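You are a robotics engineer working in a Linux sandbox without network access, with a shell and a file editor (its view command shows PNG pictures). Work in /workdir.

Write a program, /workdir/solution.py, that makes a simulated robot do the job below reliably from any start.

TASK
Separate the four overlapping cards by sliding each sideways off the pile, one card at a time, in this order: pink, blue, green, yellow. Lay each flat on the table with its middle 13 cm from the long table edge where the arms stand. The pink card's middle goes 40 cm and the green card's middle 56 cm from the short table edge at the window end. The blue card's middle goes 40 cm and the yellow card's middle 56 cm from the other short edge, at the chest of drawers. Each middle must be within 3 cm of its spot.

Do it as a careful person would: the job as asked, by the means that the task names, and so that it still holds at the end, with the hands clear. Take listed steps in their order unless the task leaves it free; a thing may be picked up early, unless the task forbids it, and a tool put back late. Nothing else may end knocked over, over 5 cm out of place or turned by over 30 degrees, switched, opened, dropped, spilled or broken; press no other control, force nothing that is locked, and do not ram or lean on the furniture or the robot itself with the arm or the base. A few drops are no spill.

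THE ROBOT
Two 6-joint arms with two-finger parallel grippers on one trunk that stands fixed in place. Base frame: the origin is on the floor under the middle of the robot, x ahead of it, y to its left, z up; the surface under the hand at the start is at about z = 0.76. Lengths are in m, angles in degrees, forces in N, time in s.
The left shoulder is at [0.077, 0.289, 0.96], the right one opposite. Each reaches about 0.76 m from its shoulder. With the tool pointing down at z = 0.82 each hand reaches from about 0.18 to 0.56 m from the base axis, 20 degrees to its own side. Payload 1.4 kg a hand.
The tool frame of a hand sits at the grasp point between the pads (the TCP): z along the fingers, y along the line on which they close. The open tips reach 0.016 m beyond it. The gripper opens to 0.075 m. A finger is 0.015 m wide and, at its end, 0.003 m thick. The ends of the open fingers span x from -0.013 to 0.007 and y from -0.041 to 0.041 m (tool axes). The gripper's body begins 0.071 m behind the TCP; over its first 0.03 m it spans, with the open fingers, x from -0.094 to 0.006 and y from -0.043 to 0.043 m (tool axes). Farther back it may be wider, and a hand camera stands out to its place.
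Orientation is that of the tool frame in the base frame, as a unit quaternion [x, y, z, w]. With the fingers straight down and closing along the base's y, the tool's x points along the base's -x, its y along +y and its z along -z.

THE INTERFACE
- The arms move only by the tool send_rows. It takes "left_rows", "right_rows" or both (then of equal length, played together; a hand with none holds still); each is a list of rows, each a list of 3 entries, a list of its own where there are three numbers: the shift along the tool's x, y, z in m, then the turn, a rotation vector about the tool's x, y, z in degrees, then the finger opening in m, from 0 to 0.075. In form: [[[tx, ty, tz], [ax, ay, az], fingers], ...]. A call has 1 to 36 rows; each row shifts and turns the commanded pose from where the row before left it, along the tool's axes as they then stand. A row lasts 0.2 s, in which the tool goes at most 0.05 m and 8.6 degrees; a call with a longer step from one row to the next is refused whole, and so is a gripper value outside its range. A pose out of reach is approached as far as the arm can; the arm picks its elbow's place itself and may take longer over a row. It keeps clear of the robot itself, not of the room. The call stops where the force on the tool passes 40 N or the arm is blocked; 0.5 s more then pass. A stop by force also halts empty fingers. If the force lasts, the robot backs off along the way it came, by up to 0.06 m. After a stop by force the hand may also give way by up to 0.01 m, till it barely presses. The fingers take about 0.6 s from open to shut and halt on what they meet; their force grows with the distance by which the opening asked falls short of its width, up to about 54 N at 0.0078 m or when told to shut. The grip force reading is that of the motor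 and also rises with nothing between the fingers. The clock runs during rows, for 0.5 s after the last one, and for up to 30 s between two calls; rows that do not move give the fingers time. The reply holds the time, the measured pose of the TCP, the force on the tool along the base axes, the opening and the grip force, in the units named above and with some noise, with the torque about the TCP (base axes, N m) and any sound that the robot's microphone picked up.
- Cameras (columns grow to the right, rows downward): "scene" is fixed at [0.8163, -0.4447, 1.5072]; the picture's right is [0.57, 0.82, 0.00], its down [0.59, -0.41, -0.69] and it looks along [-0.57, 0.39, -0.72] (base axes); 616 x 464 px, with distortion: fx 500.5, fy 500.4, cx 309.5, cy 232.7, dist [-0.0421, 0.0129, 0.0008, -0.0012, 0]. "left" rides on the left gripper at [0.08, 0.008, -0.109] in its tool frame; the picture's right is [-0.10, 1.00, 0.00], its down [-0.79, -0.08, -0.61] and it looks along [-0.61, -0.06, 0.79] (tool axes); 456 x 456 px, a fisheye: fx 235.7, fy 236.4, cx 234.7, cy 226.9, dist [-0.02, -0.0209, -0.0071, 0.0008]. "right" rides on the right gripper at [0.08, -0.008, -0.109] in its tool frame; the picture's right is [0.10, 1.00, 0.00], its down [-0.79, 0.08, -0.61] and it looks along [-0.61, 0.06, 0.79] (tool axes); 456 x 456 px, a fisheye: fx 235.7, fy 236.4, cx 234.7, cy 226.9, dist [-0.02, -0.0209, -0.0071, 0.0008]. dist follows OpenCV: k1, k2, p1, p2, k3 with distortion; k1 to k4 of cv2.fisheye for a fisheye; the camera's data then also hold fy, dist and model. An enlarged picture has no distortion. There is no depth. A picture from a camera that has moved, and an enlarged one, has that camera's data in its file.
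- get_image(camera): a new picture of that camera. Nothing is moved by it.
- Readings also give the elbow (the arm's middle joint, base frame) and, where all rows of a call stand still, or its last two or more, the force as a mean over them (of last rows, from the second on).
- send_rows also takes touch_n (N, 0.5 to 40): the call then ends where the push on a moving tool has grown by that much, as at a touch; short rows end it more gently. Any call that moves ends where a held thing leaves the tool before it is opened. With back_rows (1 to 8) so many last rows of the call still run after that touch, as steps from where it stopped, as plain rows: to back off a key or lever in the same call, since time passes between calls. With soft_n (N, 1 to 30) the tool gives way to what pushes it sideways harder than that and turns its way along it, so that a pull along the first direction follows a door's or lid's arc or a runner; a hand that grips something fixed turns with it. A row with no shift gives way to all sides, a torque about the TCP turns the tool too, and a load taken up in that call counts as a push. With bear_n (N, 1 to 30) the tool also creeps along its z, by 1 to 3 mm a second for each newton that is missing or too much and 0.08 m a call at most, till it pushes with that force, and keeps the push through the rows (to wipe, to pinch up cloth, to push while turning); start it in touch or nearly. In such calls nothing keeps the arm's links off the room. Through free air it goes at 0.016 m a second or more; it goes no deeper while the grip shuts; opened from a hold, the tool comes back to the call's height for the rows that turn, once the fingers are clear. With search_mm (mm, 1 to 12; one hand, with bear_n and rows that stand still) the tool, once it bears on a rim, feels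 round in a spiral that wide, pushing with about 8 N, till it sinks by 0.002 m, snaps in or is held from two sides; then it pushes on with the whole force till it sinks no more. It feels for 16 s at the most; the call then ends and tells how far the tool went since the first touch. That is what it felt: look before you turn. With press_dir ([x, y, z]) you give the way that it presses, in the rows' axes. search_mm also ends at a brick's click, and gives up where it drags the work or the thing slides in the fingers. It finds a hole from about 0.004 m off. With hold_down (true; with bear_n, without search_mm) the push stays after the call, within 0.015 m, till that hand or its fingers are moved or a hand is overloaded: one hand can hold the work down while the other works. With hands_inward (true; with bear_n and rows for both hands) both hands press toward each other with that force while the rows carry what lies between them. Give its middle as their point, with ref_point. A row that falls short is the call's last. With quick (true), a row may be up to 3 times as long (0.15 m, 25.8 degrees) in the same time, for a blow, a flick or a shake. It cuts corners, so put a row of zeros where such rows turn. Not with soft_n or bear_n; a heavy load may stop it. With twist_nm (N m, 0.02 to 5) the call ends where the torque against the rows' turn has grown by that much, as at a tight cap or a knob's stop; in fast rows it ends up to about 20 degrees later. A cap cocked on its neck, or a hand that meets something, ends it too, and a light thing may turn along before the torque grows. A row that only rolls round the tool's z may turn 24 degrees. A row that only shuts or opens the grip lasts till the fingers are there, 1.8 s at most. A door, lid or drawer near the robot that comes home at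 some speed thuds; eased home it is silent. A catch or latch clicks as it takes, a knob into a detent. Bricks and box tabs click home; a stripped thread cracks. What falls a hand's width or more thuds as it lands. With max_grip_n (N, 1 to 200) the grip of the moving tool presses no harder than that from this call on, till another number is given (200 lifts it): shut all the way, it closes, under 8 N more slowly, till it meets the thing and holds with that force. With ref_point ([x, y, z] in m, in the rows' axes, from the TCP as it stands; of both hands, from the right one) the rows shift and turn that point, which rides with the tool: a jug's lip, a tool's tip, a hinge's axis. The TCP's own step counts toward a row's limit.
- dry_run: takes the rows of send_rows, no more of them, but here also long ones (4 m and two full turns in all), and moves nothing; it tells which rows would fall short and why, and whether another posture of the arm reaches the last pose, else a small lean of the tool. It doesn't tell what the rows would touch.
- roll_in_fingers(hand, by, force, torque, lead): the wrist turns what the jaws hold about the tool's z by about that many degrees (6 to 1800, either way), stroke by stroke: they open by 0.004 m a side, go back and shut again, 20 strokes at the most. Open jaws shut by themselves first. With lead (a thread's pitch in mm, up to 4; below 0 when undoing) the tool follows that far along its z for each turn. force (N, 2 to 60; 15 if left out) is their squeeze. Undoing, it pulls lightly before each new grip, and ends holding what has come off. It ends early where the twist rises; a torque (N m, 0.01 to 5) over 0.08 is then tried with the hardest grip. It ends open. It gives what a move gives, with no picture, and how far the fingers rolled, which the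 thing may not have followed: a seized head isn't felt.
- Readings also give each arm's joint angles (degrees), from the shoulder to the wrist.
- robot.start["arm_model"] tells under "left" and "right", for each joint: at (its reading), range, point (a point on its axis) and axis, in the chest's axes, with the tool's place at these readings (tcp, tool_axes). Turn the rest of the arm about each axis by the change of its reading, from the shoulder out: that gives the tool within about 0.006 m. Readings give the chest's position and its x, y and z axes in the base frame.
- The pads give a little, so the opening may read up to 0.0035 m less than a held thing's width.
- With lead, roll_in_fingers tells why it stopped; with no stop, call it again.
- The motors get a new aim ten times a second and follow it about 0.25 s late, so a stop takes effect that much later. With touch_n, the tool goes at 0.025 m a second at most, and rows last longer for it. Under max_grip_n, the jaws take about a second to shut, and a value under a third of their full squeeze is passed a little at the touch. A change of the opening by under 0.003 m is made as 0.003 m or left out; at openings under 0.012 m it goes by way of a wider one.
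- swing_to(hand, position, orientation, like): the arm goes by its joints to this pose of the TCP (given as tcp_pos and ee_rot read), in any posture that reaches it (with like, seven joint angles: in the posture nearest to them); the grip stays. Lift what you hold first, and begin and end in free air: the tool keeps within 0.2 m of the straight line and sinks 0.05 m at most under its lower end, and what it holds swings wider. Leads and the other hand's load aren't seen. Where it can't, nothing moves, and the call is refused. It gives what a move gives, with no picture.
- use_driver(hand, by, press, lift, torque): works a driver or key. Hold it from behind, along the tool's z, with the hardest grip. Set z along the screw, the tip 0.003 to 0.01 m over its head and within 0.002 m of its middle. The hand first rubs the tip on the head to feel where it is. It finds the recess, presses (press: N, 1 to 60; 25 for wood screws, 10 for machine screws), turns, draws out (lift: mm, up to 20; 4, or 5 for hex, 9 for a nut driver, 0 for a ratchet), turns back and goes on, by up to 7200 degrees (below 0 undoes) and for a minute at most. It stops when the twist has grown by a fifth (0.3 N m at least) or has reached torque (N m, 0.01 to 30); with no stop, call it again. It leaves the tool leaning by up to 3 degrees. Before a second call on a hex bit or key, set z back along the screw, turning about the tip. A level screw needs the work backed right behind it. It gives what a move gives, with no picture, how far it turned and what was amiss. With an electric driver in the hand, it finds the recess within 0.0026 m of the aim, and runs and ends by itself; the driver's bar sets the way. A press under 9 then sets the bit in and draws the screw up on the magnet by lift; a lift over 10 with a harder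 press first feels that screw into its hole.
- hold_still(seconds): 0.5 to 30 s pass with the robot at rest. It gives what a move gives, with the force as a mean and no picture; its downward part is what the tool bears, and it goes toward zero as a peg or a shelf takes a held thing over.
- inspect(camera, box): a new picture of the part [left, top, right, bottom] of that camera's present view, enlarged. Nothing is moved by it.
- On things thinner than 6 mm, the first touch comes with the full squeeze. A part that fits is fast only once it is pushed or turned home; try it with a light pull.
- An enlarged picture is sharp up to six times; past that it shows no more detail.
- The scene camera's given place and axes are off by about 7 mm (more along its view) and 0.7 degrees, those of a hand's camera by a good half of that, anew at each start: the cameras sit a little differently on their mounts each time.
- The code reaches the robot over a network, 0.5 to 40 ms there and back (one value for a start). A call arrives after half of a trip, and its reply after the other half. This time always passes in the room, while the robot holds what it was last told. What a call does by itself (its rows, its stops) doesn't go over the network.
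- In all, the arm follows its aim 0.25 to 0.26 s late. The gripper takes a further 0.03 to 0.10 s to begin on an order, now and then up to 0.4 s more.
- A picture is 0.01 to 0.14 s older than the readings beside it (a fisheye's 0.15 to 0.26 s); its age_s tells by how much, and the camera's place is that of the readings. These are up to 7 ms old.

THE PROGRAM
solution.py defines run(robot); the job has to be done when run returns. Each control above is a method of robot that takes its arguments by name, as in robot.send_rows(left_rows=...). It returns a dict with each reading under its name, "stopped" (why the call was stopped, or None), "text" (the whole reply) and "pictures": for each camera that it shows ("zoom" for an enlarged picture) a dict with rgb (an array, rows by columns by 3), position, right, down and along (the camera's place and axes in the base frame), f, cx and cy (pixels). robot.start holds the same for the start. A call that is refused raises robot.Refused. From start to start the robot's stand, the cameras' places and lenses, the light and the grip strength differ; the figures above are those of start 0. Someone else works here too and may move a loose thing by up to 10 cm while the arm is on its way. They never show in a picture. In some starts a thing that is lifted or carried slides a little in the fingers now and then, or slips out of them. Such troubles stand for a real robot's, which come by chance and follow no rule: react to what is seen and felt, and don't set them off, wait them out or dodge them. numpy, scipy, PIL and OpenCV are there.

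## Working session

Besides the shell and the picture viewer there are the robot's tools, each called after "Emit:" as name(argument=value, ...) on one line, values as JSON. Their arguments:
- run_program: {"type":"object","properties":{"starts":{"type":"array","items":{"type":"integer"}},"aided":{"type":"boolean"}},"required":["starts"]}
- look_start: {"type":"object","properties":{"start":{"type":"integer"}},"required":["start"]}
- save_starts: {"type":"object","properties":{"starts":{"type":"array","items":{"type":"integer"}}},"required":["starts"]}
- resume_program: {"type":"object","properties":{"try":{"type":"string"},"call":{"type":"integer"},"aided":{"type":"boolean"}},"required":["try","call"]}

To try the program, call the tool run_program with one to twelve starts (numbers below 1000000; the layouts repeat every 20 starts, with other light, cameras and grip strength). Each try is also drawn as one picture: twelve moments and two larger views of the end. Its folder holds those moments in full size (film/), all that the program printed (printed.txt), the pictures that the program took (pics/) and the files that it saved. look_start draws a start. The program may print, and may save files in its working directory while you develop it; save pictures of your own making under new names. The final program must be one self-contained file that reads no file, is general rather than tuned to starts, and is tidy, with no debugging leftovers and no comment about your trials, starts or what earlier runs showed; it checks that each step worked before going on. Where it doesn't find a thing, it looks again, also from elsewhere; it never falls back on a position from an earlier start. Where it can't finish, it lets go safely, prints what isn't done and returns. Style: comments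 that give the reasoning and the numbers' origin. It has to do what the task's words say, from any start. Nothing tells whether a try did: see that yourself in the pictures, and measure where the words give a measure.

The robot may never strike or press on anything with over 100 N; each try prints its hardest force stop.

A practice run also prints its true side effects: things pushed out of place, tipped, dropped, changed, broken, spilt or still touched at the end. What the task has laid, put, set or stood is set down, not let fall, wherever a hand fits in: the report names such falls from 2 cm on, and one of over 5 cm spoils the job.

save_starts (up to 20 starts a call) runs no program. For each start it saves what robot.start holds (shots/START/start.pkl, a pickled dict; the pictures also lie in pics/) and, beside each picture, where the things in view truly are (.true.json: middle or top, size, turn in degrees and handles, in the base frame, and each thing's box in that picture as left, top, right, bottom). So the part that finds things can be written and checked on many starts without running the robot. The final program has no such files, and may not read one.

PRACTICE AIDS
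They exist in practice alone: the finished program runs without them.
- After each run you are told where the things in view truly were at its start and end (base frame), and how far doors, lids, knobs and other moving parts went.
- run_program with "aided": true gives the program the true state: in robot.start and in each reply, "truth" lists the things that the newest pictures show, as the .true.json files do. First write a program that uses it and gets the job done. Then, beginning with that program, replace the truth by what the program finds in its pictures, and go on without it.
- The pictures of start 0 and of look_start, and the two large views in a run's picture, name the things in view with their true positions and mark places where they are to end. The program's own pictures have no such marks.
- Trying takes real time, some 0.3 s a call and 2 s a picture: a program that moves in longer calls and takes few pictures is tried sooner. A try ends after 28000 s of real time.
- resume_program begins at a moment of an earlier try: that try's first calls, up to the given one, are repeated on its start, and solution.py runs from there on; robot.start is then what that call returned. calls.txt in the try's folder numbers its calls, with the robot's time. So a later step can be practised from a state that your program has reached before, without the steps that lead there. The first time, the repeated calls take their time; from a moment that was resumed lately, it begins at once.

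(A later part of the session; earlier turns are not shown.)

Emit:
run_program(starts=[100,101,102,103,104,105,106,107,108,109])

```text
start 100: the program ran to its end; ended at 275 s after 149 calls; force stops 0; side effects: none; picture: runs/016_start100/film.png
truly, at the start (base frame, m): blank card middle [0.39, 0.08, 0.76], turned -90.0 degrees; front table strip top [0.395, -0.05, 0.76], turned -90.0 degrees; blank card middle [0.39, -0.175, 0.761], turned -90.0 degrees; blank card middle [0.41, -0.005, 0.761], turned -90.0 degrees; blank card middle [0.41, -0.09, 0.761], turned -90.0 degrees; blank card middle [0.65, 0.465, 0.76], turned -86.0 degrees
truly, at the end (base frame, m): blank card middle [0.387, 0.327, 0.76], turned -92.0 degrees; front table strip top [0.395, -0.05, 0.76], turned -90.0 degrees; blank card middle [0.4, -0.432, 0.76], turned -94.0 degrees; blank card middle [0.39, 0.173, 0.76], turned -84.0 degrees; blank card middle [0.395, -0.273, 0.76], turned -93.0 degrees; label strip middle [0.542, -0.487, 0.76], its own corners [[0.545, -0.45, 0.761], [0.53, -0.522, 0.761], [0.539, -0.524, 0.761], [0.554, -0.452, 0.761]], 100% lying open; label strip middle [0.574, -0.502, 0.761], its own corners [[0.565, -0.468, 0.762], [0.574, -0.537, 0.762], [0.583, -0.536, 0.762], [0.574, -0.467, 0.762]], 100% lying open; label strip middle [0.602, -0.491, 0.761], its own corners [[0.603, -0.456, 0.762], [0.592, -0.525, 0.763], [0.601, -0.526, 0.763], [0.612, -0.457, 0.762]], 100% lying open; loose clip tongue middle [0.58, -0.648, 0.771], turned to -0.0 degrees (shut 0.0, open 28.0); adhesive clip middle [0.581, -0.648, 0.765], turned -10.0 degrees; loose clip tongue middle [0.607, -0.617, 0.771], turned to -0.0 degrees (shut 0.0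, open 28.0); label strip middle [0.63, -0.513, 0.76], its own corners [[0.616, -0.478, 0.761], [0.635, -0.551, 0.761], [0.643, -0.548, 0.761], [0.625, -0.476, 0.761]], 100% lying open; adhesive clip middle [0.607, -0.618, 0.765], turned -78.0 degrees; clip tray middle [0.595, -0.65, 0.768], turned -90.0 degrees; label strip middle [0.662, -0.506, 0.761], its own corners [[0.641, -0.475, 0.761], [0.675, -0.542, 0.761], [0.683, -0.537, 0.761], [0.649, -0.471, 0.761]], 100% lying open; blank card middle [0.65, 0.465, 0.76], turned -86.0 degrees
truly, parts that move: loose clip tongue turns from 0 (shut) to 28 (open) degrees: -0 at the start, -0 to -0 on the way, -0 at the end; loose clip tongue turns from 0 (shut) to 28 (open) degrees: -0 at the start, -0 to -0 on the way, -0 at the end; fifth lower clip tongue turns from 0 (shut) to 28 (open) degrees: -0 at the start, -0 to -0 on the way, -0 at the end; sixth lower clip tongue turns from 0 (shut) to 28 (open) degrees: -0 at the start, -0 to -0 on the way, -0 at the end; loose clip tongue turns from 0 (shut) to 28 (open) degrees: -0 at the start, -0 to -0 on the way, -0 at the end
Done: the pink card is 1.0 cm from its spot.
Done: the blue card is 0.7 cm from its spot.
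Done: the green card is 0.6 cm from its spot.
Done: the yellow card is 0.7 cm from its spot.

start 101: the program ran to its end; ended at 314 s after 159 calls; force stops 0; side effects: none; picture: runs/016_start101/film.png
truly, at the start (base frame, m): blank card middle [0.39, 0.23, 0.76], turned -90.0 degrees; front table strip top [0.395, 0.1, 0.76], turned -90.0 degrees; blank card middle [0.39, -0.025, 0.761], turned -90.0 degrees; blank card middle [0.41, 0.145, 0.761], turned -90.0 degrees; blank card middle [0.41, 0.06, 0.761], turned -90.0 degrees; label strip middle [0.542, -0.337, 0.76], its own corners [[0.545, -0.3, 0.761], [0.53, -0.372, 0.761], [0.539, -0.374, 0.761], [0.554, -0.302, 0.761]], 100% lying open; blending brush middle [0.675, -0.079, 0.772], turned 9.0 degrees
truly, at the end (base frame, m): blank card middle [0.395, 0.481, 0.76], turned -89.0 degrees; front table strip top [0.395, 0.1, 0.76], turned -90.0 degrees; blank card middle [0.388, -0.283, 0.76], turned -95.0 degrees; blank card middle [0.39, 0.315, 0.76], turned -83.0 degrees; blank card middle [0.389, -0.122, 0.76], turned -95.0 degrees; label strip middle [0.542, -0.337, 0.76], its own corners [[0.545, -0.3, 0.761], [0.53, -0.372, 0.761], [0.539, -0.374, 0.761], [0.554, -0.302, 0.761]], 100% lying open; label strip middle [0.574, -0.352, 0.761], its own corners [[0.565, -0.318, 0.762], [0.574, -0.387, 0.762], [0.583, -0.386, 0.762], [0.574, -0.317, 0.762]], 100% lying open; label strip middle [0.602, -0.341, 0.761], its own corners [[0.603, -0.306, 0.762], [0.592, -0.375, 0.763], [0.601, -0.376, 0.763], [0.612, -0.307, 0.762]], 100% lying open; adhesive clip middle [0.581, -0.498, 0.765], turned -10.0 degrees; label strip middle [0.63, -0.363, 0.76], its own corners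 [[0.616, -0.328, 0.761], [0.635, -0.401, 0.761], [0.643, -0.398, 0.761], [0.625, -0.326, 0.761]], 100% lying open; adhesive clip middle [0.607, -0.468, 0.765], turned -78.0 degrees; clip tray middle [0.595, -0.5, 0.768], turned -90.0 degrees; label strip middle [0.662, -0.356, 0.761], its own corners [[0.641, -0.325, 0.761], [0.675, -0.392, 0.761], [0.683, -0.387, 0.761], [0.649, -0.321, 0.761]], 100% lying open; blank card middle [0.65, 0.615, 0.76], turned -86.0 degrees; adhesive clip middle [0.606, -0.53, 0.765], turned -110.0 degrees; blending brush middle [0.672, -0.229, 0.772], turned 4.0 degrees
truly, parts that move: fourth lower clip tongue turns from 0 (shut) to 28 (open) degrees: -0 at the start, -0 to -0 on the way, -0 at the end; fifth lower clip tongue turns from 0 (shut) to 28 (open) degrees: -0 at the start, -0 to -0 on the way, -0 at the end; sixth lower clip tongue turns from 0 (shut) to 28 (open) degrees: -0 at the start, -0 to -0 on the way, -0 at the end; loose clip tongue turns from 0 (shut) to 28 (open) degrees: -0 at the start, -0 to -0 on the way, -0 at the end; loose clip tongue turns from 0 (shut) to 28 (open) degrees: -0 at the start, -0 to -0 on the way, -0 at the end; loose clip tongue turns from 0 (shut) to 28 (open) degrees: -0 at the start, -0 to -0 on the way, -0 at the end; loose clip tongue turns from 0 (shut) to 28 (open) degrees: -0 at the start, -0 to -0 on the way, -0 at the end
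Done: the pink card is 0.2 cm from its spot.
Done: the blue card is 0.9 cm from its spot.
Done: the green card is 0.7 cm from its spot.
Done: the yellow card is 0.7 cm from its spot.

start 102: the program ran to its end; ended at 271 s after 150 calls; force stops 0; side effects: none; picture: runs/016_start102/film.png
truly, at the start (base frame, m): blank card middle [0.34, 0.13, 0.76], turned -90.0 degrees; front table strip top [0.345, 0.0, 0.76], turned -90.0 degrees; blank card middle [0.34, -0.125, 0.761], turned -90.0 degrees; blank card middle [0.36, 0.045, 0.761], turned -90.0 degrees; blank card middle [0.36, -0.04, 0.761], turned -90.0 degrees; blending brush middle [0.625, -0.179, 0.772], turned 9.0 degrees; blending brush middle [0.666, 0.276, 0.772], turned -11.0 degrees; first lower clip tongue middle [0.704, 0.134, 0.776], turned to -0.0 degrees (shut 0.0, open 28.0); second lower clip tongue middle [0.705, 0.095, 0.776], turned to -0.0 degrees (shut 0.0, open 28.0); blending brush middle [0.628, -0.244, 0.772], turned -1.0 degrees; third lower clip tongue middle [0.705, 0.055, 0.776], turned to -0.0 degrees (shut 0.0, open 28.0); blending brush middle [0.637, -0.21, 0.772], turned -5.0 degrees; label strip middle [0.492, -0.437, 0.76], its own corners [[0.495, -0.4, 0.761], [0.48, -0.472, 0.761], [0.489, -0.474, 0.761], [0.504, -0.402, 0.761]], 100% lying open; blending brush middle [0.626, -0.273, 0.772], turned 1.0 degrees; blending brush middle [0.677, 0.319, 0.772], turned 8.0 degrees; fourth lower clip tongue middle [0.706, 0.016, 0.776], turned to -0.0 degrees (shut 0.0, open 28.0)
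truly, at the end (base frame, m): blank card middle [0.346, 0.382, 0.76], turned -89.0 degrees; front table strip top [0.345, 0.0, 0.76], turned -90.0 degrees; blank card middle [0.344, -0.371, 0.76], turned -95.0 degrees; blank card middle [0.343, 0.224, 0.76], turned -87.0 degrees; blank card middle [0.338, -0.218, 0.76], turned -94.0 degrees; label strip middle [0.492, -0.437, 0.76], its own corners [[0.495, -0.4, 0.761], [0.48, -0.472, 0.761], [0.489, -0.474, 0.761], [0.504, -0.402, 0.761]], 100% lying open; label strip middle [0.524, -0.452, 0.761], its own corners [[0.515, -0.418, 0.762], [0.524, -0.487, 0.762], [0.533, -0.486, 0.762], [0.524, -0.417, 0.762]], 100% lying open; label strip middle [0.552, -0.441, 0.761], its own corners [[0.553, -0.406, 0.762], [0.542, -0.475, 0.763], [0.551, -0.476, 0.763], [0.562, -0.407, 0.762]], 100% lying open; adhesive clip middle [0.531, -0.598, 0.765], turned -10.0 degrees; label strip middle [0.58, -0.463, 0.76], its own corners [[0.567, -0.428, 0.761], [0.585, -0.5, 0.761], [0.593, -0.498, 0.761], [0.575, -0.426, 0.761]], 100% lying open; clip tray middle [0.545, -0.6, 0.768], turned -90.0 degrees; label strip middle [0.612, -0.456, 0.761], its own corners [[0.591, -0.425, 0.761], [0.625, -0.491, 0.761], [0.633, -0.487, 0.761], [0.599, -0.421, 0.761]], 100% lying open; blank card middle [0.6, 0.515, 0.76], turned -86.0 degrees; blending brush middle [0.622, -0.329, 0.772], turned 4.0 degrees; blending brush middle [0.629, -0.303, 0.772], turned 5.0 degrees; blending brush middle [0.644, -0.353, 0.772], turned 7.0 degrees
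truly, parts that move: first lower clip tongue turns from 0 (shut) to 28 (open) degrees: -0 at the start, -0 to -0 on the way, -0 at the end; second lower clip tongue turns from 0 (shut) to 28 (open) degrees: -0 at the start, -0 to -0 on the way, -0 at the end; third lower clip tongue turns from 0 (shut) to 28 (open) degrees: -0 at the start, -0 to -0 on the way, -0 at the end; fourth lower clip tongue turns from 0 (shut) to 28 (open) degrees: -0 at the start, -0 to -0 on the way, -0 at the end; fifth lower clip tongue turns from 0 (shut) to 28 (open) degrees: -0 at the start, -0 to -0 on the way, -0 at the end; loose clip tongue turns from 0 (shut) to 28 (open) degrees: -0 at the start, -0 to -0 on the way, -0 at the end; loose clip tongue turns from 0 (shut) to 28 (open) degrees: -0 at the start, -0 to -0 on the way, -0 at the end; loose clip tongue turns from 0 (shut) to 28 (open) degrees: -0 at the start, -0 to -0 on the way, -0 at the end
Done: the pink card is 0.2 cm from its spot.
Done: the blue card is 0.6 cm from its spot.
Done: the green card is 0.4 cm from its spot.
Done: the yellow card is 0.7 cm from its spot.

start 103: the program ran to its end; ended at 308 s after 169 calls; force stops 0; side effects: none; picture: runs/016_start103/film.png
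truly, at the start (base frame, m): blank card middle [0.44, 0.13, 0.76], turned -90.0 degrees; front table strip top [0.445, 0.0, 0.76], turned -90.0 degrees; blank card middle [0.44, -0.125, 0.761], turned -90.0 degrees; blank card middle [0.46, 0.045, 0.761], turned -90.0 degrees; blank card middle [0.46, -0.04, 0.761], turned -90.0 degrees
truly, at the end (base frame, m): blank card middle [0.444, 0.38, 0.76], turned -90.0 degrees; front table strip top [0.445, 0.0, 0.76], turned -90.0 degrees; blank card middle [0.445, -0.378, 0.76], turned -91.0 degrees; blank card middle [0.444, 0.218, 0.76], turned -86.0 degrees; blank card middle [0.448, -0.223, 0.76], turned -93.0 degrees; label strip middle [0.592, -0.437, 0.76], its own corners [[0.595, -0.4, 0.761], [0.58, -0.472, 0.761], [0.589, -0.474, 0.761], [0.604, -0.402, 0.761]], 100% lying open; label strip middle [0.624, -0.452, 0.761], its own corners [[0.615, -0.418, 0.762], [0.624, -0.487, 0.762], [0.633, -0.486, 0.762], [0.624, -0.417, 0.762]], 100% lying open; label strip middle [0.652, -0.441, 0.761], its own corners [[0.653, -0.406, 0.762], [0.642, -0.475, 0.763], [0.651, -0.476, 0.763], [0.662, -0.407, 0.762]], 100% lying open; adhesive clip middle [0.631, -0.598, 0.765], turned -10.0 degrees; label strip middle [0.68, -0.463, 0.76], its own corners [[0.666, -0.428, 0.761], [0.685, -0.501, 0.761], [0.693, -0.498, 0.761], [0.675, -0.426, 0.761]], 100% lying open; clip tray middle [0.645, -0.6, 0.768], turned -90.0 degrees; label strip middle [0.712, -0.456, 0.761], its own corners [[0.691, -0.425, 0.761], [0.725, -0.492, 0.761], [0.733, -0.487, 0.761], [0.699, -0.421, 0.761]], 100% lying open; blank card middle [0.7, 0.515, 0.76], turned -86.0 degrees; blending brush middle [0.722, -0.329, 0.772], turned 4.0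 degrees; label strip middle [0.758, -0.486, 0.761], its own corners [[0.763, -0.453, 0.763], [0.745, -0.517, 0.763], [0.753, -0.519, 0.763], [0.771, -0.456, 0.763]], 100% lying open; blending brush middle [0.744, -0.353, 0.772], turned 7.0 degrees
truly, parts that move: third lower clip tongue turns from 0 (shut) to 28 (open) degrees: -0 at the start, -0 to -0 on the way, -0 at the end; second lower clip tongue turns from 0 (shut) to 28 (open) degrees: -0 at the start, -0 to -0 on the way, -0 at the end; first lower clip tongue turns from 0 (shut) to 28 (open) degrees: -0 at the start, -0 to -0 on the way, -0 at the end; loose clip tongue turns from 0 (shut) to 28 (open) degrees: -0 at the start, -0 to -0 on the way, -0 at the end; loose clip tongue turns from 0 (shut) to 28 (open) degrees: -0 at the start, -0 to -0 on the way, -0 at the end; loose clip tongue turns from 0 (shut) to 28 (open) degrees: -0 at the start, -0 to -0 on the way, -0 at the end; loose clip tongue turns from 0 (shut) to 28 (open) degrees: -0 at the start, -0 to -0 on the way, -0 at the end; loose clip tongue turns from 0 (shut) to 28 (open) degrees: -0 at the start, -0 to -0 on the way, -0 at the end
Done: the pink card is 0.2 cm from its spot.
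Done: the blue card is 0.1 cm from its spot.
Done: the green card is 0.2 cm from its spot.
Done: the yellow card is 0.6 cm from its spot.

start 104: the program ran to its end; ended at 312 s after 165 calls; force stops 0; side effects: none; picture: runs/016_start104/film.png
truly, at the start (base frame, m): blank card middle [0.49, 0.13, 0.76], turned -90.0 degrees; front table strip top [0.495, 0.0, 0.76], turned -90.0 degrees; blank card middle [0.49, -0.125, 0.761], turned -90.0 degrees; blank card middle [0.51, 0.045, 0.761], turned -90.0 degrees; blank card middle [0.51, -0.04, 0.761], turned -90.0 degrees
truly, at the end (base frame, m): blank card middle [0.494, 0.38, 0.76], turned -90.0 degrees; front table strip top [0.495, 0.0, 0.76], turned -90.0 degrees; blank card middle [0.496, -0.375, 0.76], turned -93.0 degrees; blank card middle [0.494, 0.221, 0.76], turned -84.0 degrees; blank card middle [0.495, -0.226, 0.76], turned -95.0 degrees; label strip middle [0.642, -0.437, 0.76], its own corners [[0.645, -0.4, 0.761], [0.63, -0.472, 0.761], [0.639, -0.474, 0.761], [0.654, -0.402, 0.761]], 100% lying open; label strip middle [0.674, -0.452, 0.761], its own corners [[0.665, -0.418, 0.762], [0.674, -0.487, 0.762], [0.683, -0.486, 0.762], [0.674, -0.417, 0.762]], 100% lying open; label strip middle [0.702, -0.441, 0.761], its own corners [[0.703, -0.406, 0.762], [0.692, -0.475, 0.763], [0.701, -0.476, 0.763], [0.712, -0.407, 0.762]], 100% lying open; label strip middle [0.73, -0.463, 0.76], its own corners [[0.717, -0.428, 0.761], [0.735, -0.5, 0.761], [0.743, -0.498, 0.761], [0.725, -0.426, 0.761]], 100% lying open; clip tray middle [0.695, -0.6, 0.768], turned -90.0 degrees; blank card middle [0.75, 0.515, 0.76], turned -86.0 degrees; blending brush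 middle [0.772, -0.329, 0.772], turned 4.0 degrees; blank card middle [0.74, 0.665, 0.76], turned -97.0 degrees
truly, parts that move: fourth lower clip tongue turns from 0 (shut) to 28 (open) degrees: -0 at the start, -0 to -0 on the way, -0 at the end; third lower clip tongue turns from 0 (shut) to 28 (open) degrees: -0 at the start, -0 to -0 on the way, -0 at the end; fifth lower clip tongue turns from 0 (shut) to 28 (open) degrees: -0 at the start, -0 to -0 on the way, -0 at the end; second lower clip tongue turns from 0 (shut) to 28 (open) degrees: -0 at the start, -0 to -0 on the way, -0 at the end; first lower clip tongue turns from 0 (shut) to 28 (open) degrees: -0 at the start, -0 to -0 on the way, -0 at the end; loose clip tongue turns from 0 (shut) to 28 (open) degrees: -0 at the start, -0 to -0 on the way, -0 at the end; loose clip tongue turns from 0 (shut) to 28 (open) degrees: -0 at the start, -0 to -0 on the way, -0 at the end; loose clip tongue turns from 0 (shut) to 28 (open) degrees: -0 at the start, -0 to -0 on the way, -0 at the end
Done: the pink card is 0.1 cm from its spot.
Done: the blue card is 0.3 cm from its spot.
Done: the green card is 0.2 cm from its spot.
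Done: the yellow card is 0.8 cm from its spot.

start 105: the program ran to its end; ended at 275 s after 145 calls; force stops 0; side effects: none; picture: runs/016_start105/film.png
truly, at the start (base frame, m): blank card middle [0.49, 0.18, 0.76], turned -90.0 degrees; front table strip top [0.495, 0.05, 0.76], turned -90.0 degrees; blank card middle [0.49, -0.075, 0.761], turned -90.0 degrees; blank card middle [0.51, 0.095, 0.761], turned -90.0 degrees; blank card middle [0.51, 0.01, 0.761], turned -90.0 degrees
truly, at the end (base frame, m): blank card middle [0.495, 0.427, 0.76], turned -89.0 degrees; front table strip top [0.495, 0.05, 0.76], turned -90.0 degrees; blank card middle [0.492, -0.337, 0.76], turned -93.0 degrees; blank card middle [0.494, 0.265, 0.76], turned -85.0 degrees; blank card middle [0.496, -0.17, 0.76], turned -94.0 degrees; label strip middle [0.642, -0.387, 0.76], its own corners [[0.645, -0.35, 0.761], [0.63, -0.422, 0.761], [0.639, -0.424, 0.761], [0.654, -0.352, 0.761]], 100% lying open; label strip middle [0.674, -0.402, 0.761], its own corners [[0.665, -0.368, 0.762], [0.674, -0.437, 0.762], [0.683, -0.436, 0.762], [0.674, -0.367, 0.762]], 100% lying open; label strip middle [0.702, -0.391, 0.761], its own corners [[0.703, -0.356, 0.762], [0.692, -0.425, 0.763], [0.701, -0.426, 0.763], [0.712, -0.357, 0.762]], 100% lying open; adhesive clip middle [0.681, -0.548, 0.765], turned -10.0 degrees; label strip middle [0.73, -0.413, 0.76], its own corners [[0.717, -0.378, 0.761], [0.735, -0.45, 0.761], [0.743, -0.448, 0.761], [0.725, -0.376, 0.761]], 100% lying open; adhesive clip middle [0.707, -0.518, 0.765], turned -78.0 degrees; clip tray middle [0.695, -0.55, 0.768], turned -90.0 degrees; adhesive clip middle [0.706,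 -0.58, 0.765], turned -110.0 degrees; blank card middle [0.75, 0.565, 0.76], turned -86.0 degrees; blending brush middle [0.772, -0.279, 0.772], turned 4.0 degrees; blending brush middle [0.779, -0.253, 0.772], turned 5.0 degrees
truly, parts that move: second lower clip tongue turns from 0 (shut) to 28 (open) degrees: -0 at the start, -0 to -0 on the way, -0 at the end; first lower clip tongue turns from 0 (shut) to 28 (open) degrees: -0 at the start, -0 to -0 on the way, -0 at the end; loose clip tongue turns from 0 (shut) to 28 (open) degrees: -0 at the start, -0 to -0 on the way, -0 at the end; loose clip tongue turns from 0 (shut) to 28 (open) degrees: -0 at the start, -0 to -0 on the way, -0 at the end; loose clip tongue turns from 0 (shut) to 28 (open) degrees: -0 at the start, -0 to -0 on the way, -0 at the end
Done: the pink card is 0.1 cm from its spot.
Done: the blue card is 0.8 cm from its spot.
Done: the green card is 0.2 cm from its spot.
Done: the yellow card is 0.0 cm from its spot.

start 106: the program ran to its end; ended at 282 s after 148 calls; force stops 0; side effects: none; picture: runs/016_start106/film.png
truly, at the start (base frame, m): blank card middle [0.39, 0.18, 0.76], turned -90.0 degrees; front table strip top [0.395, 0.05, 0.76], turned -90.0 degrees; blank card middle [0.39, -0.075, 0.761], turned -90.0 degrees; blank card middle [0.41, 0.095, 0.761], turned -90.0 degrees; blank card middle [0.41, 0.01, 0.761], turned -90.0 degrees
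truly, at the end (base frame, m): blank card middle [0.399, 0.438, 0.76], turned -87.0 degrees; front table strip top [0.395, 0.05, 0.76], turned -90.0 degrees; blank card middle [0.389, -0.331, 0.76], turned -96.0 degrees; blank card middle [0.395, 0.276, 0.76], turned -87.0 degrees; blank card middle [0.39, -0.17, 0.76], turned -95.0 degrees; label strip middle [0.542, -0.387, 0.76], its own corners [[0.545, -0.35, 0.761], [0.53, -0.422, 0.761], [0.539, -0.424, 0.761], [0.554, -0.352, 0.761]], 100% lying open; label strip middle [0.574, -0.402, 0.761], its own corners [[0.565, -0.368, 0.762], [0.574, -0.437, 0.762], [0.583, -0.436, 0.762], [0.574, -0.367, 0.762]], 100% lying open; label strip middle [0.602, -0.391, 0.761], its own corners [[0.603, -0.356, 0.762], [0.592, -0.425, 0.763], [0.601, -0.426, 0.763], [0.612, -0.357, 0.762]], 100% lying open; loose clip tongue middle [0.58, -0.548, 0.771], turned to -0.0 degrees (shut 0.0, open 28.0); adhesive clip middle [0.581, -0.548, 0.765], turned -10.0 degrees; loose clip tongue middle [0.607, -0.517, 0.771], turned to -0.0 degrees (shut 0.0, open 28.0); label strip middle [0.63, -0.413, 0.76], its own corners [[0.616, -0.378, 0.761], [0.635, -0.451, 0.761], [0.643, -0.448, 0.761], [0.625, -0.376, 0.761]], 100% lying open; adhesive clip middle [0.607, -0.518, 0.765], turned -78.0 degrees; clip tray middle [0.595, -0.55, 0.768], turned -90.0 degrees; adhesive clip middle [0.612, -0.551, 0.765], turned 5.0 degrees; blank card middle [0.65, 0.565, 0.76], turned -86.0 degrees
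truly, parts that move: loose clip tongue turns from 0 (shut) to 28 (open) degrees: -0 at the start, -0 to -0 on the way, -0 at the end; loose clip tongue turns from 0 (shut) to 28 (open) degrees: -0 at the start, -0 to -0 on the way, -0 at the end; second lower clip tongue turns from 0 (shut) to 28 (open) degrees: -0 at the start, -0 to -0 on the way, -0 at the end; first lower clip tongue turns from 0 (shut) to 28 (open) degrees: -0 at the start, -0 to -0 on the way, -0 at the end; loose clip tongue turns from 0 (shut) to 28 (open) degrees: -0 at the start, -0 to -0 on the way, -0 at the end
Done: the pink card is 0.8 cm from its spot.
Done: the blue card is 0.6 cm from its spot.
Done: the green card is 0.4 cm from its spot.
Done: the yellow card is 0.5 cm from its spot.

start 107: the program ran to its end; ended at 297 s after 154 calls; force stops 0; side effects: none; picture: runs/016_start107/film.png
truly, at the start (base frame, m): blank card middle [0.49, 0.08, 0.76], turned -90.0 degrees; front table strip top [0.495, -0.05, 0.76], turned -90.0 degrees; blank card middle [0.49, -0.175, 0.761], turned -90.0 degrees; blank card middle [0.51, -0.005, 0.761], turned -90.0 degrees; blank card middle [0.51, -0.09, 0.761], turned -90.0 degrees
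truly, at the end (base frame, m): blank card middle [0.49, 0.326, 0.76], turned -89.0 degrees; front table strip top [0.495, -0.05, 0.76], turned -90.0 degrees; blank card middle [0.49, -0.421, 0.76], turned -96.0 degrees; blank card middle [0.495, 0.17, 0.76], turned -86.0 degrees; blank card middle [0.494, -0.27, 0.76], turned -94.0 degrees; label strip middle [0.642, -0.487, 0.76], its own corners [[0.645, -0.451, 0.761], [0.63, -0.522, 0.761], [0.639, -0.524, 0.761], [0.654, -0.452, 0.761]], 100% lying open; label strip middle [0.674, -0.502, 0.761], its own corners [[0.665, -0.468, 0.762], [0.674, -0.537, 0.762], [0.683, -0.536, 0.762], [0.674, -0.467, 0.762]], 100% lying open; label strip middle [0.702, -0.491, 0.761], its own corners [[0.703, -0.456, 0.762], [0.692, -0.525, 0.763], [0.701, -0.526, 0.763], [0.712, -0.457, 0.762]], 100% lying open; adhesive clip middle [0.681, -0.648, 0.765], turned -10.0 degrees; blank card middle [0.75, 0.465, 0.76], turned -86.0 degrees; label strip middle [0.73, -0.513, 0.76], its own corners [[0.716, -0.478, 0.761], [0.735, -0.551, 0.761], [0.743, -0.548, 0.761], [0.725, -0.476, 0.761]], 100% lying open; clip tray middle [0.695, -0.65, 0.768], turned -90.0 degrees; label strip middle [0.762, -0.506, 0.761], its own corners [[0.741, -0.475, 0.761], [0.775, -0.542, 0.761], [0.783, -0.537, 0.761], [0.749, -0.471, 0.761]], 100% lying open; blank card middle [0.74, 0.615, 0.76], turned -97.0 degrees
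truly, parts that move: fourth lower clip tongue turns from 0 (shut) to 28 (open) degrees: -0 at the start, -0 to -0 on the way, -0 at the end; fifth lower clip tongue turns from 0 (shut) to 28 (open) degrees: -0 at the start, -0 to -0 on the way, -0 at the end; third lower clip tongue turns from 0 (shut) to 28 (open) degrees: -0 at the start, -0 to -0 on the way, -0 at the end; sixth lower clip tongue turns from 0 (shut) to 28 (open) degrees: -0 at the start, -0 to -0 on the way, -0 at the end; second lower clip tongue turns from 0 (shut) to 28 (open) degrees: -0 at the start, -0 to -0 on the way, -0 at the end; first lower clip tongue turns from 0 (shut) to 28 (open) degrees: -0 at the start, -0 to -0 on the way, -0 at the end; loose clip tongue turns from 0 (shut) to 28 (open) degrees: -0 at the start, -0 to -0 on the way, -0 at the end; loose clip tongue turns from 0 (shut) to 28 (open) degrees: -0 at the start, -0 to -0 on the way, -0 at the end
Done: the pink card is 0.6 cm from its spot.
Done: the blue card is 1.1 cm from its spot.
Done: the green card is 0.1 cm from its spot.
Done: the yellow card is 0.2 cm from its spot.

start 108: the program ran to its end; ended at 269 s after 149 calls; force stops 0; side effects: none; picture: runs/016_start108/film.png
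truly, at the start (base frame, m): blank card middle [0.39, 0.08, 0.76], turned -90.0 degrees; front table strip top [0.395, -0.05, 0.76], turned -90.0 degrees; blank card middle [0.39, -0.175, 0.761], turned -90.0 degrees; blank card middle [0.41, -0.005, 0.761], turned -90.0 degrees; blank card middle [0.41, -0.09, 0.761], turned -90.0 degrees
truly, at the end (base frame, m): blank card middle [0.391, 0.323, 0.76], turned -88.0 degrees; front table strip top [0.395, -0.05, 0.76], turned -90.0 degrees; blank card middle [0.4, -0.435, 0.76], turned -94.0 degrees; blank card middle [0.391, 0.168, 0.76], turned -88.0 degrees; blank card middle [0.396, -0.277, 0.76], turned -92.0 degrees; label strip middle [0.542, -0.487, 0.76], its own corners [[0.545, -0.45, 0.761], [0.53, -0.522, 0.761], [0.539, -0.524, 0.761], [0.554, -0.452, 0.761]], 100% lying open; label strip middle [0.574, -0.502, 0.761], its own corners [[0.565, -0.468, 0.762], [0.574, -0.537, 0.762], [0.583, -0.536, 0.762], [0.574, -0.467, 0.762]], 100% lying open; label strip middle [0.602, -0.491, 0.761], its own corners [[0.603, -0.456, 0.762], [0.592, -0.525, 0.763], [0.601, -0.526, 0.763], [0.612, -0.457, 0.762]], 100% lying open; adhesive clip middle [0.581, -0.648, 0.765], turned -10.0 degrees; label strip middle [0.63, -0.513, 0.76], its own corners [[0.616, -0.478, 0.761], [0.635, -0.551, 0.761], [0.643, -0.548, 0.761], [0.625, -0.476, 0.761]], 100% lying open; clip tray middle [0.595, -0.65, 0.768], turned -90.0 degrees; blank card middle [0.65, 0.465, 0.76], turned -86.0 degrees; label strip middle [0.662, -0.506, 0.761], its own corners [[0.641, -0.475, 0.761], [0.675, -0.542, 0.761], [0.683, -0.537, 0.761], [0.649, -0.471, 0.761]], 100% lying open; adhesive clip middle [0.606, -0.68, 0.765], turned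 -110.0 degrees; blending brush middle [0.672, -0.379, 0.772], turned 4.0 degrees; blank card middle [0.64, 0.615, 0.76], turned -97.0 degrees
truly, parts that move: first lower clip tongue turns from 0 (shut) to 28 (open) degrees: -0 at the start, -0 to -0 on the way, -0 at the end; loose clip tongue turns from 0 (shut) to 28 (open) degrees: -0 at the start, -0 to -0 on the way, -0 at the end; loose clip tongue turns from 0 (shut) to 28 (open) degrees: -0 at the start, -0 to -0 on the way, -0 at the end; loose clip tongue turns from 0 (shut) to 28 (open) degrees: -0 at the start, -0 to -0 on the way, -0 at the end; loose clip tongue turns from 0 (shut) to 28 (open) degrees: -0 at the start, -0 to -0 on the way, -0 at the end
Done: the pink card is 0.8 cm from its spot.
Done: the blue card is 0.9 cm from its spot.
Done: the green card is 0.5 cm from its spot.
Done: the yellow card is 1.0 cm from its spot.

start 109: the program ran to its end; ended at 322 s after 178 calls; force stops 0; side effects: none; picture: runs/016_start109/film.png
truly, at the start (base frame, m): blank card middle [0.39, 0.23, 0.76], turned -90.0 degrees; front table strip top [0.395, 0.1, 0.76], turned -90.0 degrees; blank card middle [0.39, -0.025, 0.761], turned -90.0 degrees; blank card middle [0.41, 0.145, 0.761], turned -90.0 degrees; blank card middle [0.41, 0.06, 0.761], turned -90.0 degrees; first lower clip tongue middle [0.754, 0.234, 0.776], turned to -0.0 degrees (shut 0.0, open 28.0); second lower clip tongue middle [0.755, 0.194, 0.776], turned to -0.0 degrees (shut 0.0, open 28.0); blending brush middle [0.716, 0.376, 0.772], turned -11.0 degrees; third lower clip tongue middle [0.755, 0.155, 0.776], turned to -0.0 degrees (shut 0.0, open 28.0); fourth lower clip tongue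 middle [0.756, 0.116, 0.776], turned to -0.0 degrees (shut 0.0, open 28.0); blending brush middle [0.729, 0.08, 0.781], turned 2.0 degrees
truly, at the end (base frame, m): blank card middle [0.395, 0.478, 0.76], turned -88.0 degrees; front table strip top [0.395, 0.1, 0.76], turned -90.0 degrees; blank card middle [0.397, -0.278, 0.76], turned -93.0 degrees; blank card middle [0.388, 0.315, 0.76], turned -84.0 degrees; blank card middle [0.401, -0.12, 0.76], turned -92.0 degrees; label strip middle [0.542, -0.337, 0.76], its own corners [[0.545, -0.3, 0.761], [0.53, -0.372, 0.761], [0.539, -0.374, 0.761], [0.554, -0.302, 0.761]], 100% lying open; label strip middle [0.574, -0.352, 0.761], its own corners [[0.565, -0.318, 0.762], [0.574, -0.387, 0.762], [0.583, -0.386, 0.762], [0.574, -0.317, 0.762]], 100% lying open; label strip middle [0.602, -0.341, 0.761], its own corners [[0.603, -0.306, 0.762], [0.592, -0.375, 0.763], [0.601, -0.376, 0.763], [0.612, -0.307, 0.762]], 100% lying open; label strip middle [0.63, -0.363, 0.76], its own corners [[0.616, -0.328, 0.761], [0.635, -0.401, 0.761], [0.643, -0.398, 0.761], [0.625, -0.326, 0.761]], 100% lying open; adhesive clip middle [0.581, -0.498, 0.765], turned -10.0 degrees; clip tray middle [0.595, -0.5, 0.768], turned -90.0 degrees; adhesive clip middle [0.612, -0.501, 0.765], turned 5.0 degrees; label strip middle [0.662, -0.356, 0.761], its own corners [[0.641, -0.325, 0.761], [0.675, -0.392, 0.761], [0.683, -0.387, 0.761], [0.649, -0.321, 0.761]], 100% lying open; blank card middle [0.65, 0.615, 0.76], turned -86.0 degrees; blending brush middle [0.672, -0.229, 0.772], turned 4.0 degrees; blending brush middle [0.679, -0.203, 0.772], turned 5.0 degrees
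truly, parts that move: first lower clip tongue turns from 0 (shut) to 28 (open) degrees: -0 at the start, -0 to -0 on the way, -0 at the end; second lower clip tongue turns from 0 (shut) to 28 (open) degrees: -0 at the start, -0 to -0 on the way, -0 at the end; third lower clip tongue turns from 0 (shut) to 28 (open) degrees: -0 at the start, -0 to -0 on the way, -0 at the end; fourth lower clip tongue turns from 0 (shut) to 28 (open) degrees: -0 at the start, -0 to -0 on the way, -0 at the end; fifth lower clip tongue turns from 0 (shut) to 28 (open) degrees: -0 at the start, -0 to -0 on the way, -0 at the end; sixth lower clip tongue turns from 0 (shut) to 28 (open) degrees: -0 at the start, -0 to -0 on the way, -0 at the end; loose clip tongue turns from 0 (shut) to 28 (open) degrees: -0 at the start, -0 to -0 on the way, -0 at the end; loose clip tongue turns from 0 (shut) to 28 (open) degrees: -0 at the start, -0 to -0 on the way, -0 at the end
Done: the pink card is 0.0 cm from its spot.
Done: the blue card is 0.2 cm from its spot.
Done: the green card is 0.8 cm from its spot.
Done: the yellow card is 0.6 cm from its spot.
```

View /workdir/runs/016_start107/film.png

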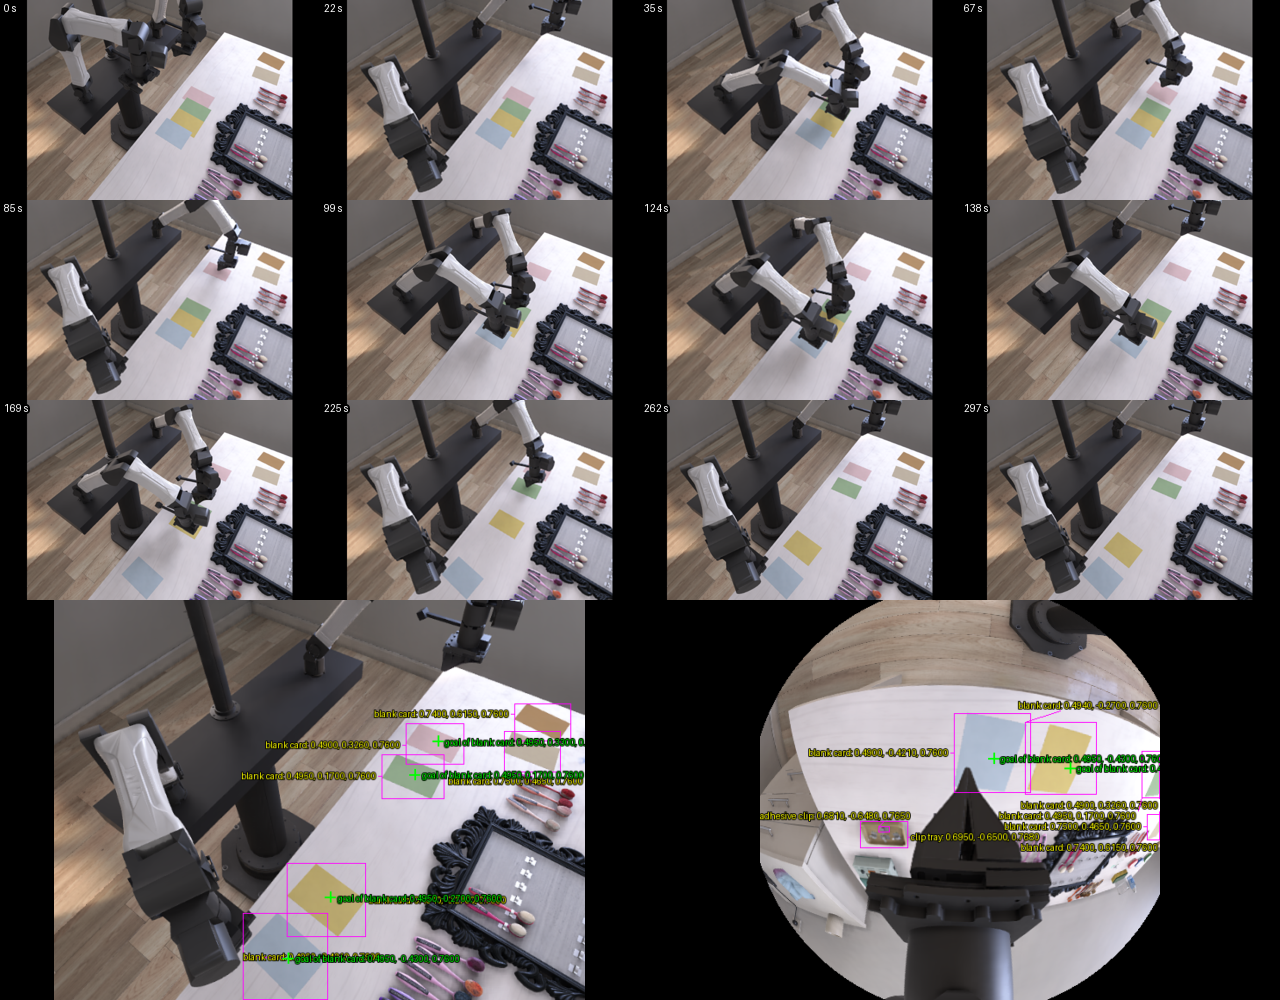

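```bash
cd /workdir && ls runs/016_start109 runs/016_start109/pics | head -40; cat parts/dev.py; ls parts
```

```text
runs/016_start109:
calls.txt
film
film.png
pics
printed.txt
solution.py

runs/016_start109/pics:
000_left.json
000_left.png
000_right.json
000_right.png
000_scene.json
000_scene.png
002_scene.json
002_scene.png
003_left.json
003_left.png
004_right.json
004_right.png
007_scene.json
007_scene.png
008_left.json
008_left.png
009_right.json
009_right.png
012_scene.json
012_scene.png
013_left.json
013_left.png
014_right.json
014_right.png
017_scene.json
017_scene.png
018_right.json
018_right.png
019_left.json
019_left.png
042_scene.json


# ---- development only: logging against the truth
import pickle, time as _time
_run = run
def run(robot):
    import builtins
    out = open("dev.txt", "w"); print = lambda *a: (builtins.print(*a, file=out), out.flush())
    mm = lambda v: " ".join("%d" % round(1000 * x) for x in np.ravel(v))
    st = dict(reply=robot.start, pics={}, prev=None); log = []
    strip = [t for t in robot.start["truth"] if t["name"] == "front table strip"][0]["top"]
    edge, mid = strip[0] - 0.13, strip[1]
    def truth():
        c = sorted([t for t in st["reply"]["truth"] if t["name"] == "blank card" and t["centre"][0] < edge + 0.3], key=lambda t: t["centre"][1])
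        if len(c) == 4:
            st["prev"] = {n: np.array([*t["centre"][:2], np.radians(t["yaw"] + 90)]) for n, t in zip(("blue", "yellow", "green", "pink"), c)}
        else: print("   (truth has", len(c), ")")
        return st["prev"]
    class R:
        start, Refused = robot.start, robot.Refused
        def send_rows(self, **k):
            st["reply"] = r = robot.send_rows(**k); sd = list(k)[0][:-5]; st.setdefault("z", []).append(r[sd + "_tcp_pos"][2] + Rot.from_quat(r[sd + "_ee_rot"]).apply(TIP)[2] - TABLE_Z); return r
        def get_image(self, camera):
            st["reply"] = r = robot.get_image(camera=camera); st["pics"][camera] = r["pictures"][camera]; return r
    g = globals(); _measure, _press, _drag = measure, Arm.press, Arm.drag
    def measure2(views, table, table_slack):
        t = _time.process_time(); first = [v.correction for v in views]
        tb, cards = _measure(views, table, table_slack); tr = truth()
        tag = "hover" if __import__("sys")._getframe(1).f_code.co_name == "close_up" else "first" if table_slack > 0.1 else "look"
        log.append(dict(tag=tag, pics=st["pics"], cards=tr, edge=edge, mid=mid, table=table, slack=table_slack, first=first)); st["pics"] = {}
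        rel = {n: (off_table_edge(tb, "long", c[:2]) - (tr[n][0] - edge), off_table_edge(tb, SPOTS[n][0], c[:2]) - (tr[n][1] - mid - SIGN[SPOTS[n][0]] * .78)) for n, c in cards.items()}
        print(tag, "%.1fs" % (_time.process_time() - t), "len", mm(tb[2] - tb[3]), "rel", "|".join(n[0] + " " + mm(v) for n, v in rel.items()), " abs", "|".join(mm((c - tr[n])[:2]) for n, c in cards.items()))
        return tb, cards
    def press2(self, place, rot, force):
        st["z"] = []; _press(self, place, rot, force)
        print("  press", self.side, force, mm(self.tip[:2] - place), "z", mm(st["z"]), "F", st["reply"][self.side + "_contact_force"])
    def drag2(self, way, rot, force):
        a, t0 = truth(), self.tip; _drag(self, way, rot, force); b = truth()
        print("  drag", mm(way / CREEP), "tiperr", mm(self.tip - t0 - np.r_[way, 0]), "F", st["reply"][self.side + "_contact_force"], "cards", "|".join(n[0] + " " + mm((b[n] - a[n])[:2]) + " %d°" % np.degrees(b[n][2]) for n in SPOTS if np.abs(b[n] - a[n])[:2].max() > 0.0015))
    g["measure"], Arm.press, Arm.drag = measure2, press2, drag2
    try:
        _run(R())
    finally:
        g["measure"], Arm.press, Arm.drag = _measure, _press, _drag
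        if "touch" in st: cv2.imwrite("touch.png", np.hstack(st["touch"][:3])[..., ::-1])
        pickle.dump(log, open("log.pkl", "wb"))
    tr = truth()
    builtins.print("TRUE ERR", "|".join(n[0] + " " + mm(tr[n][:2] - (edge + 0.13, mid + SIGN[s] * (0.78 - d))) for n, (s, d) in SPOTS.items()))
aided.py
arms0.py
dev.py
dev2.py
exp_lib.py
p1_head.py
p2_vision.py
p3_arms.py
p4_job.py
```

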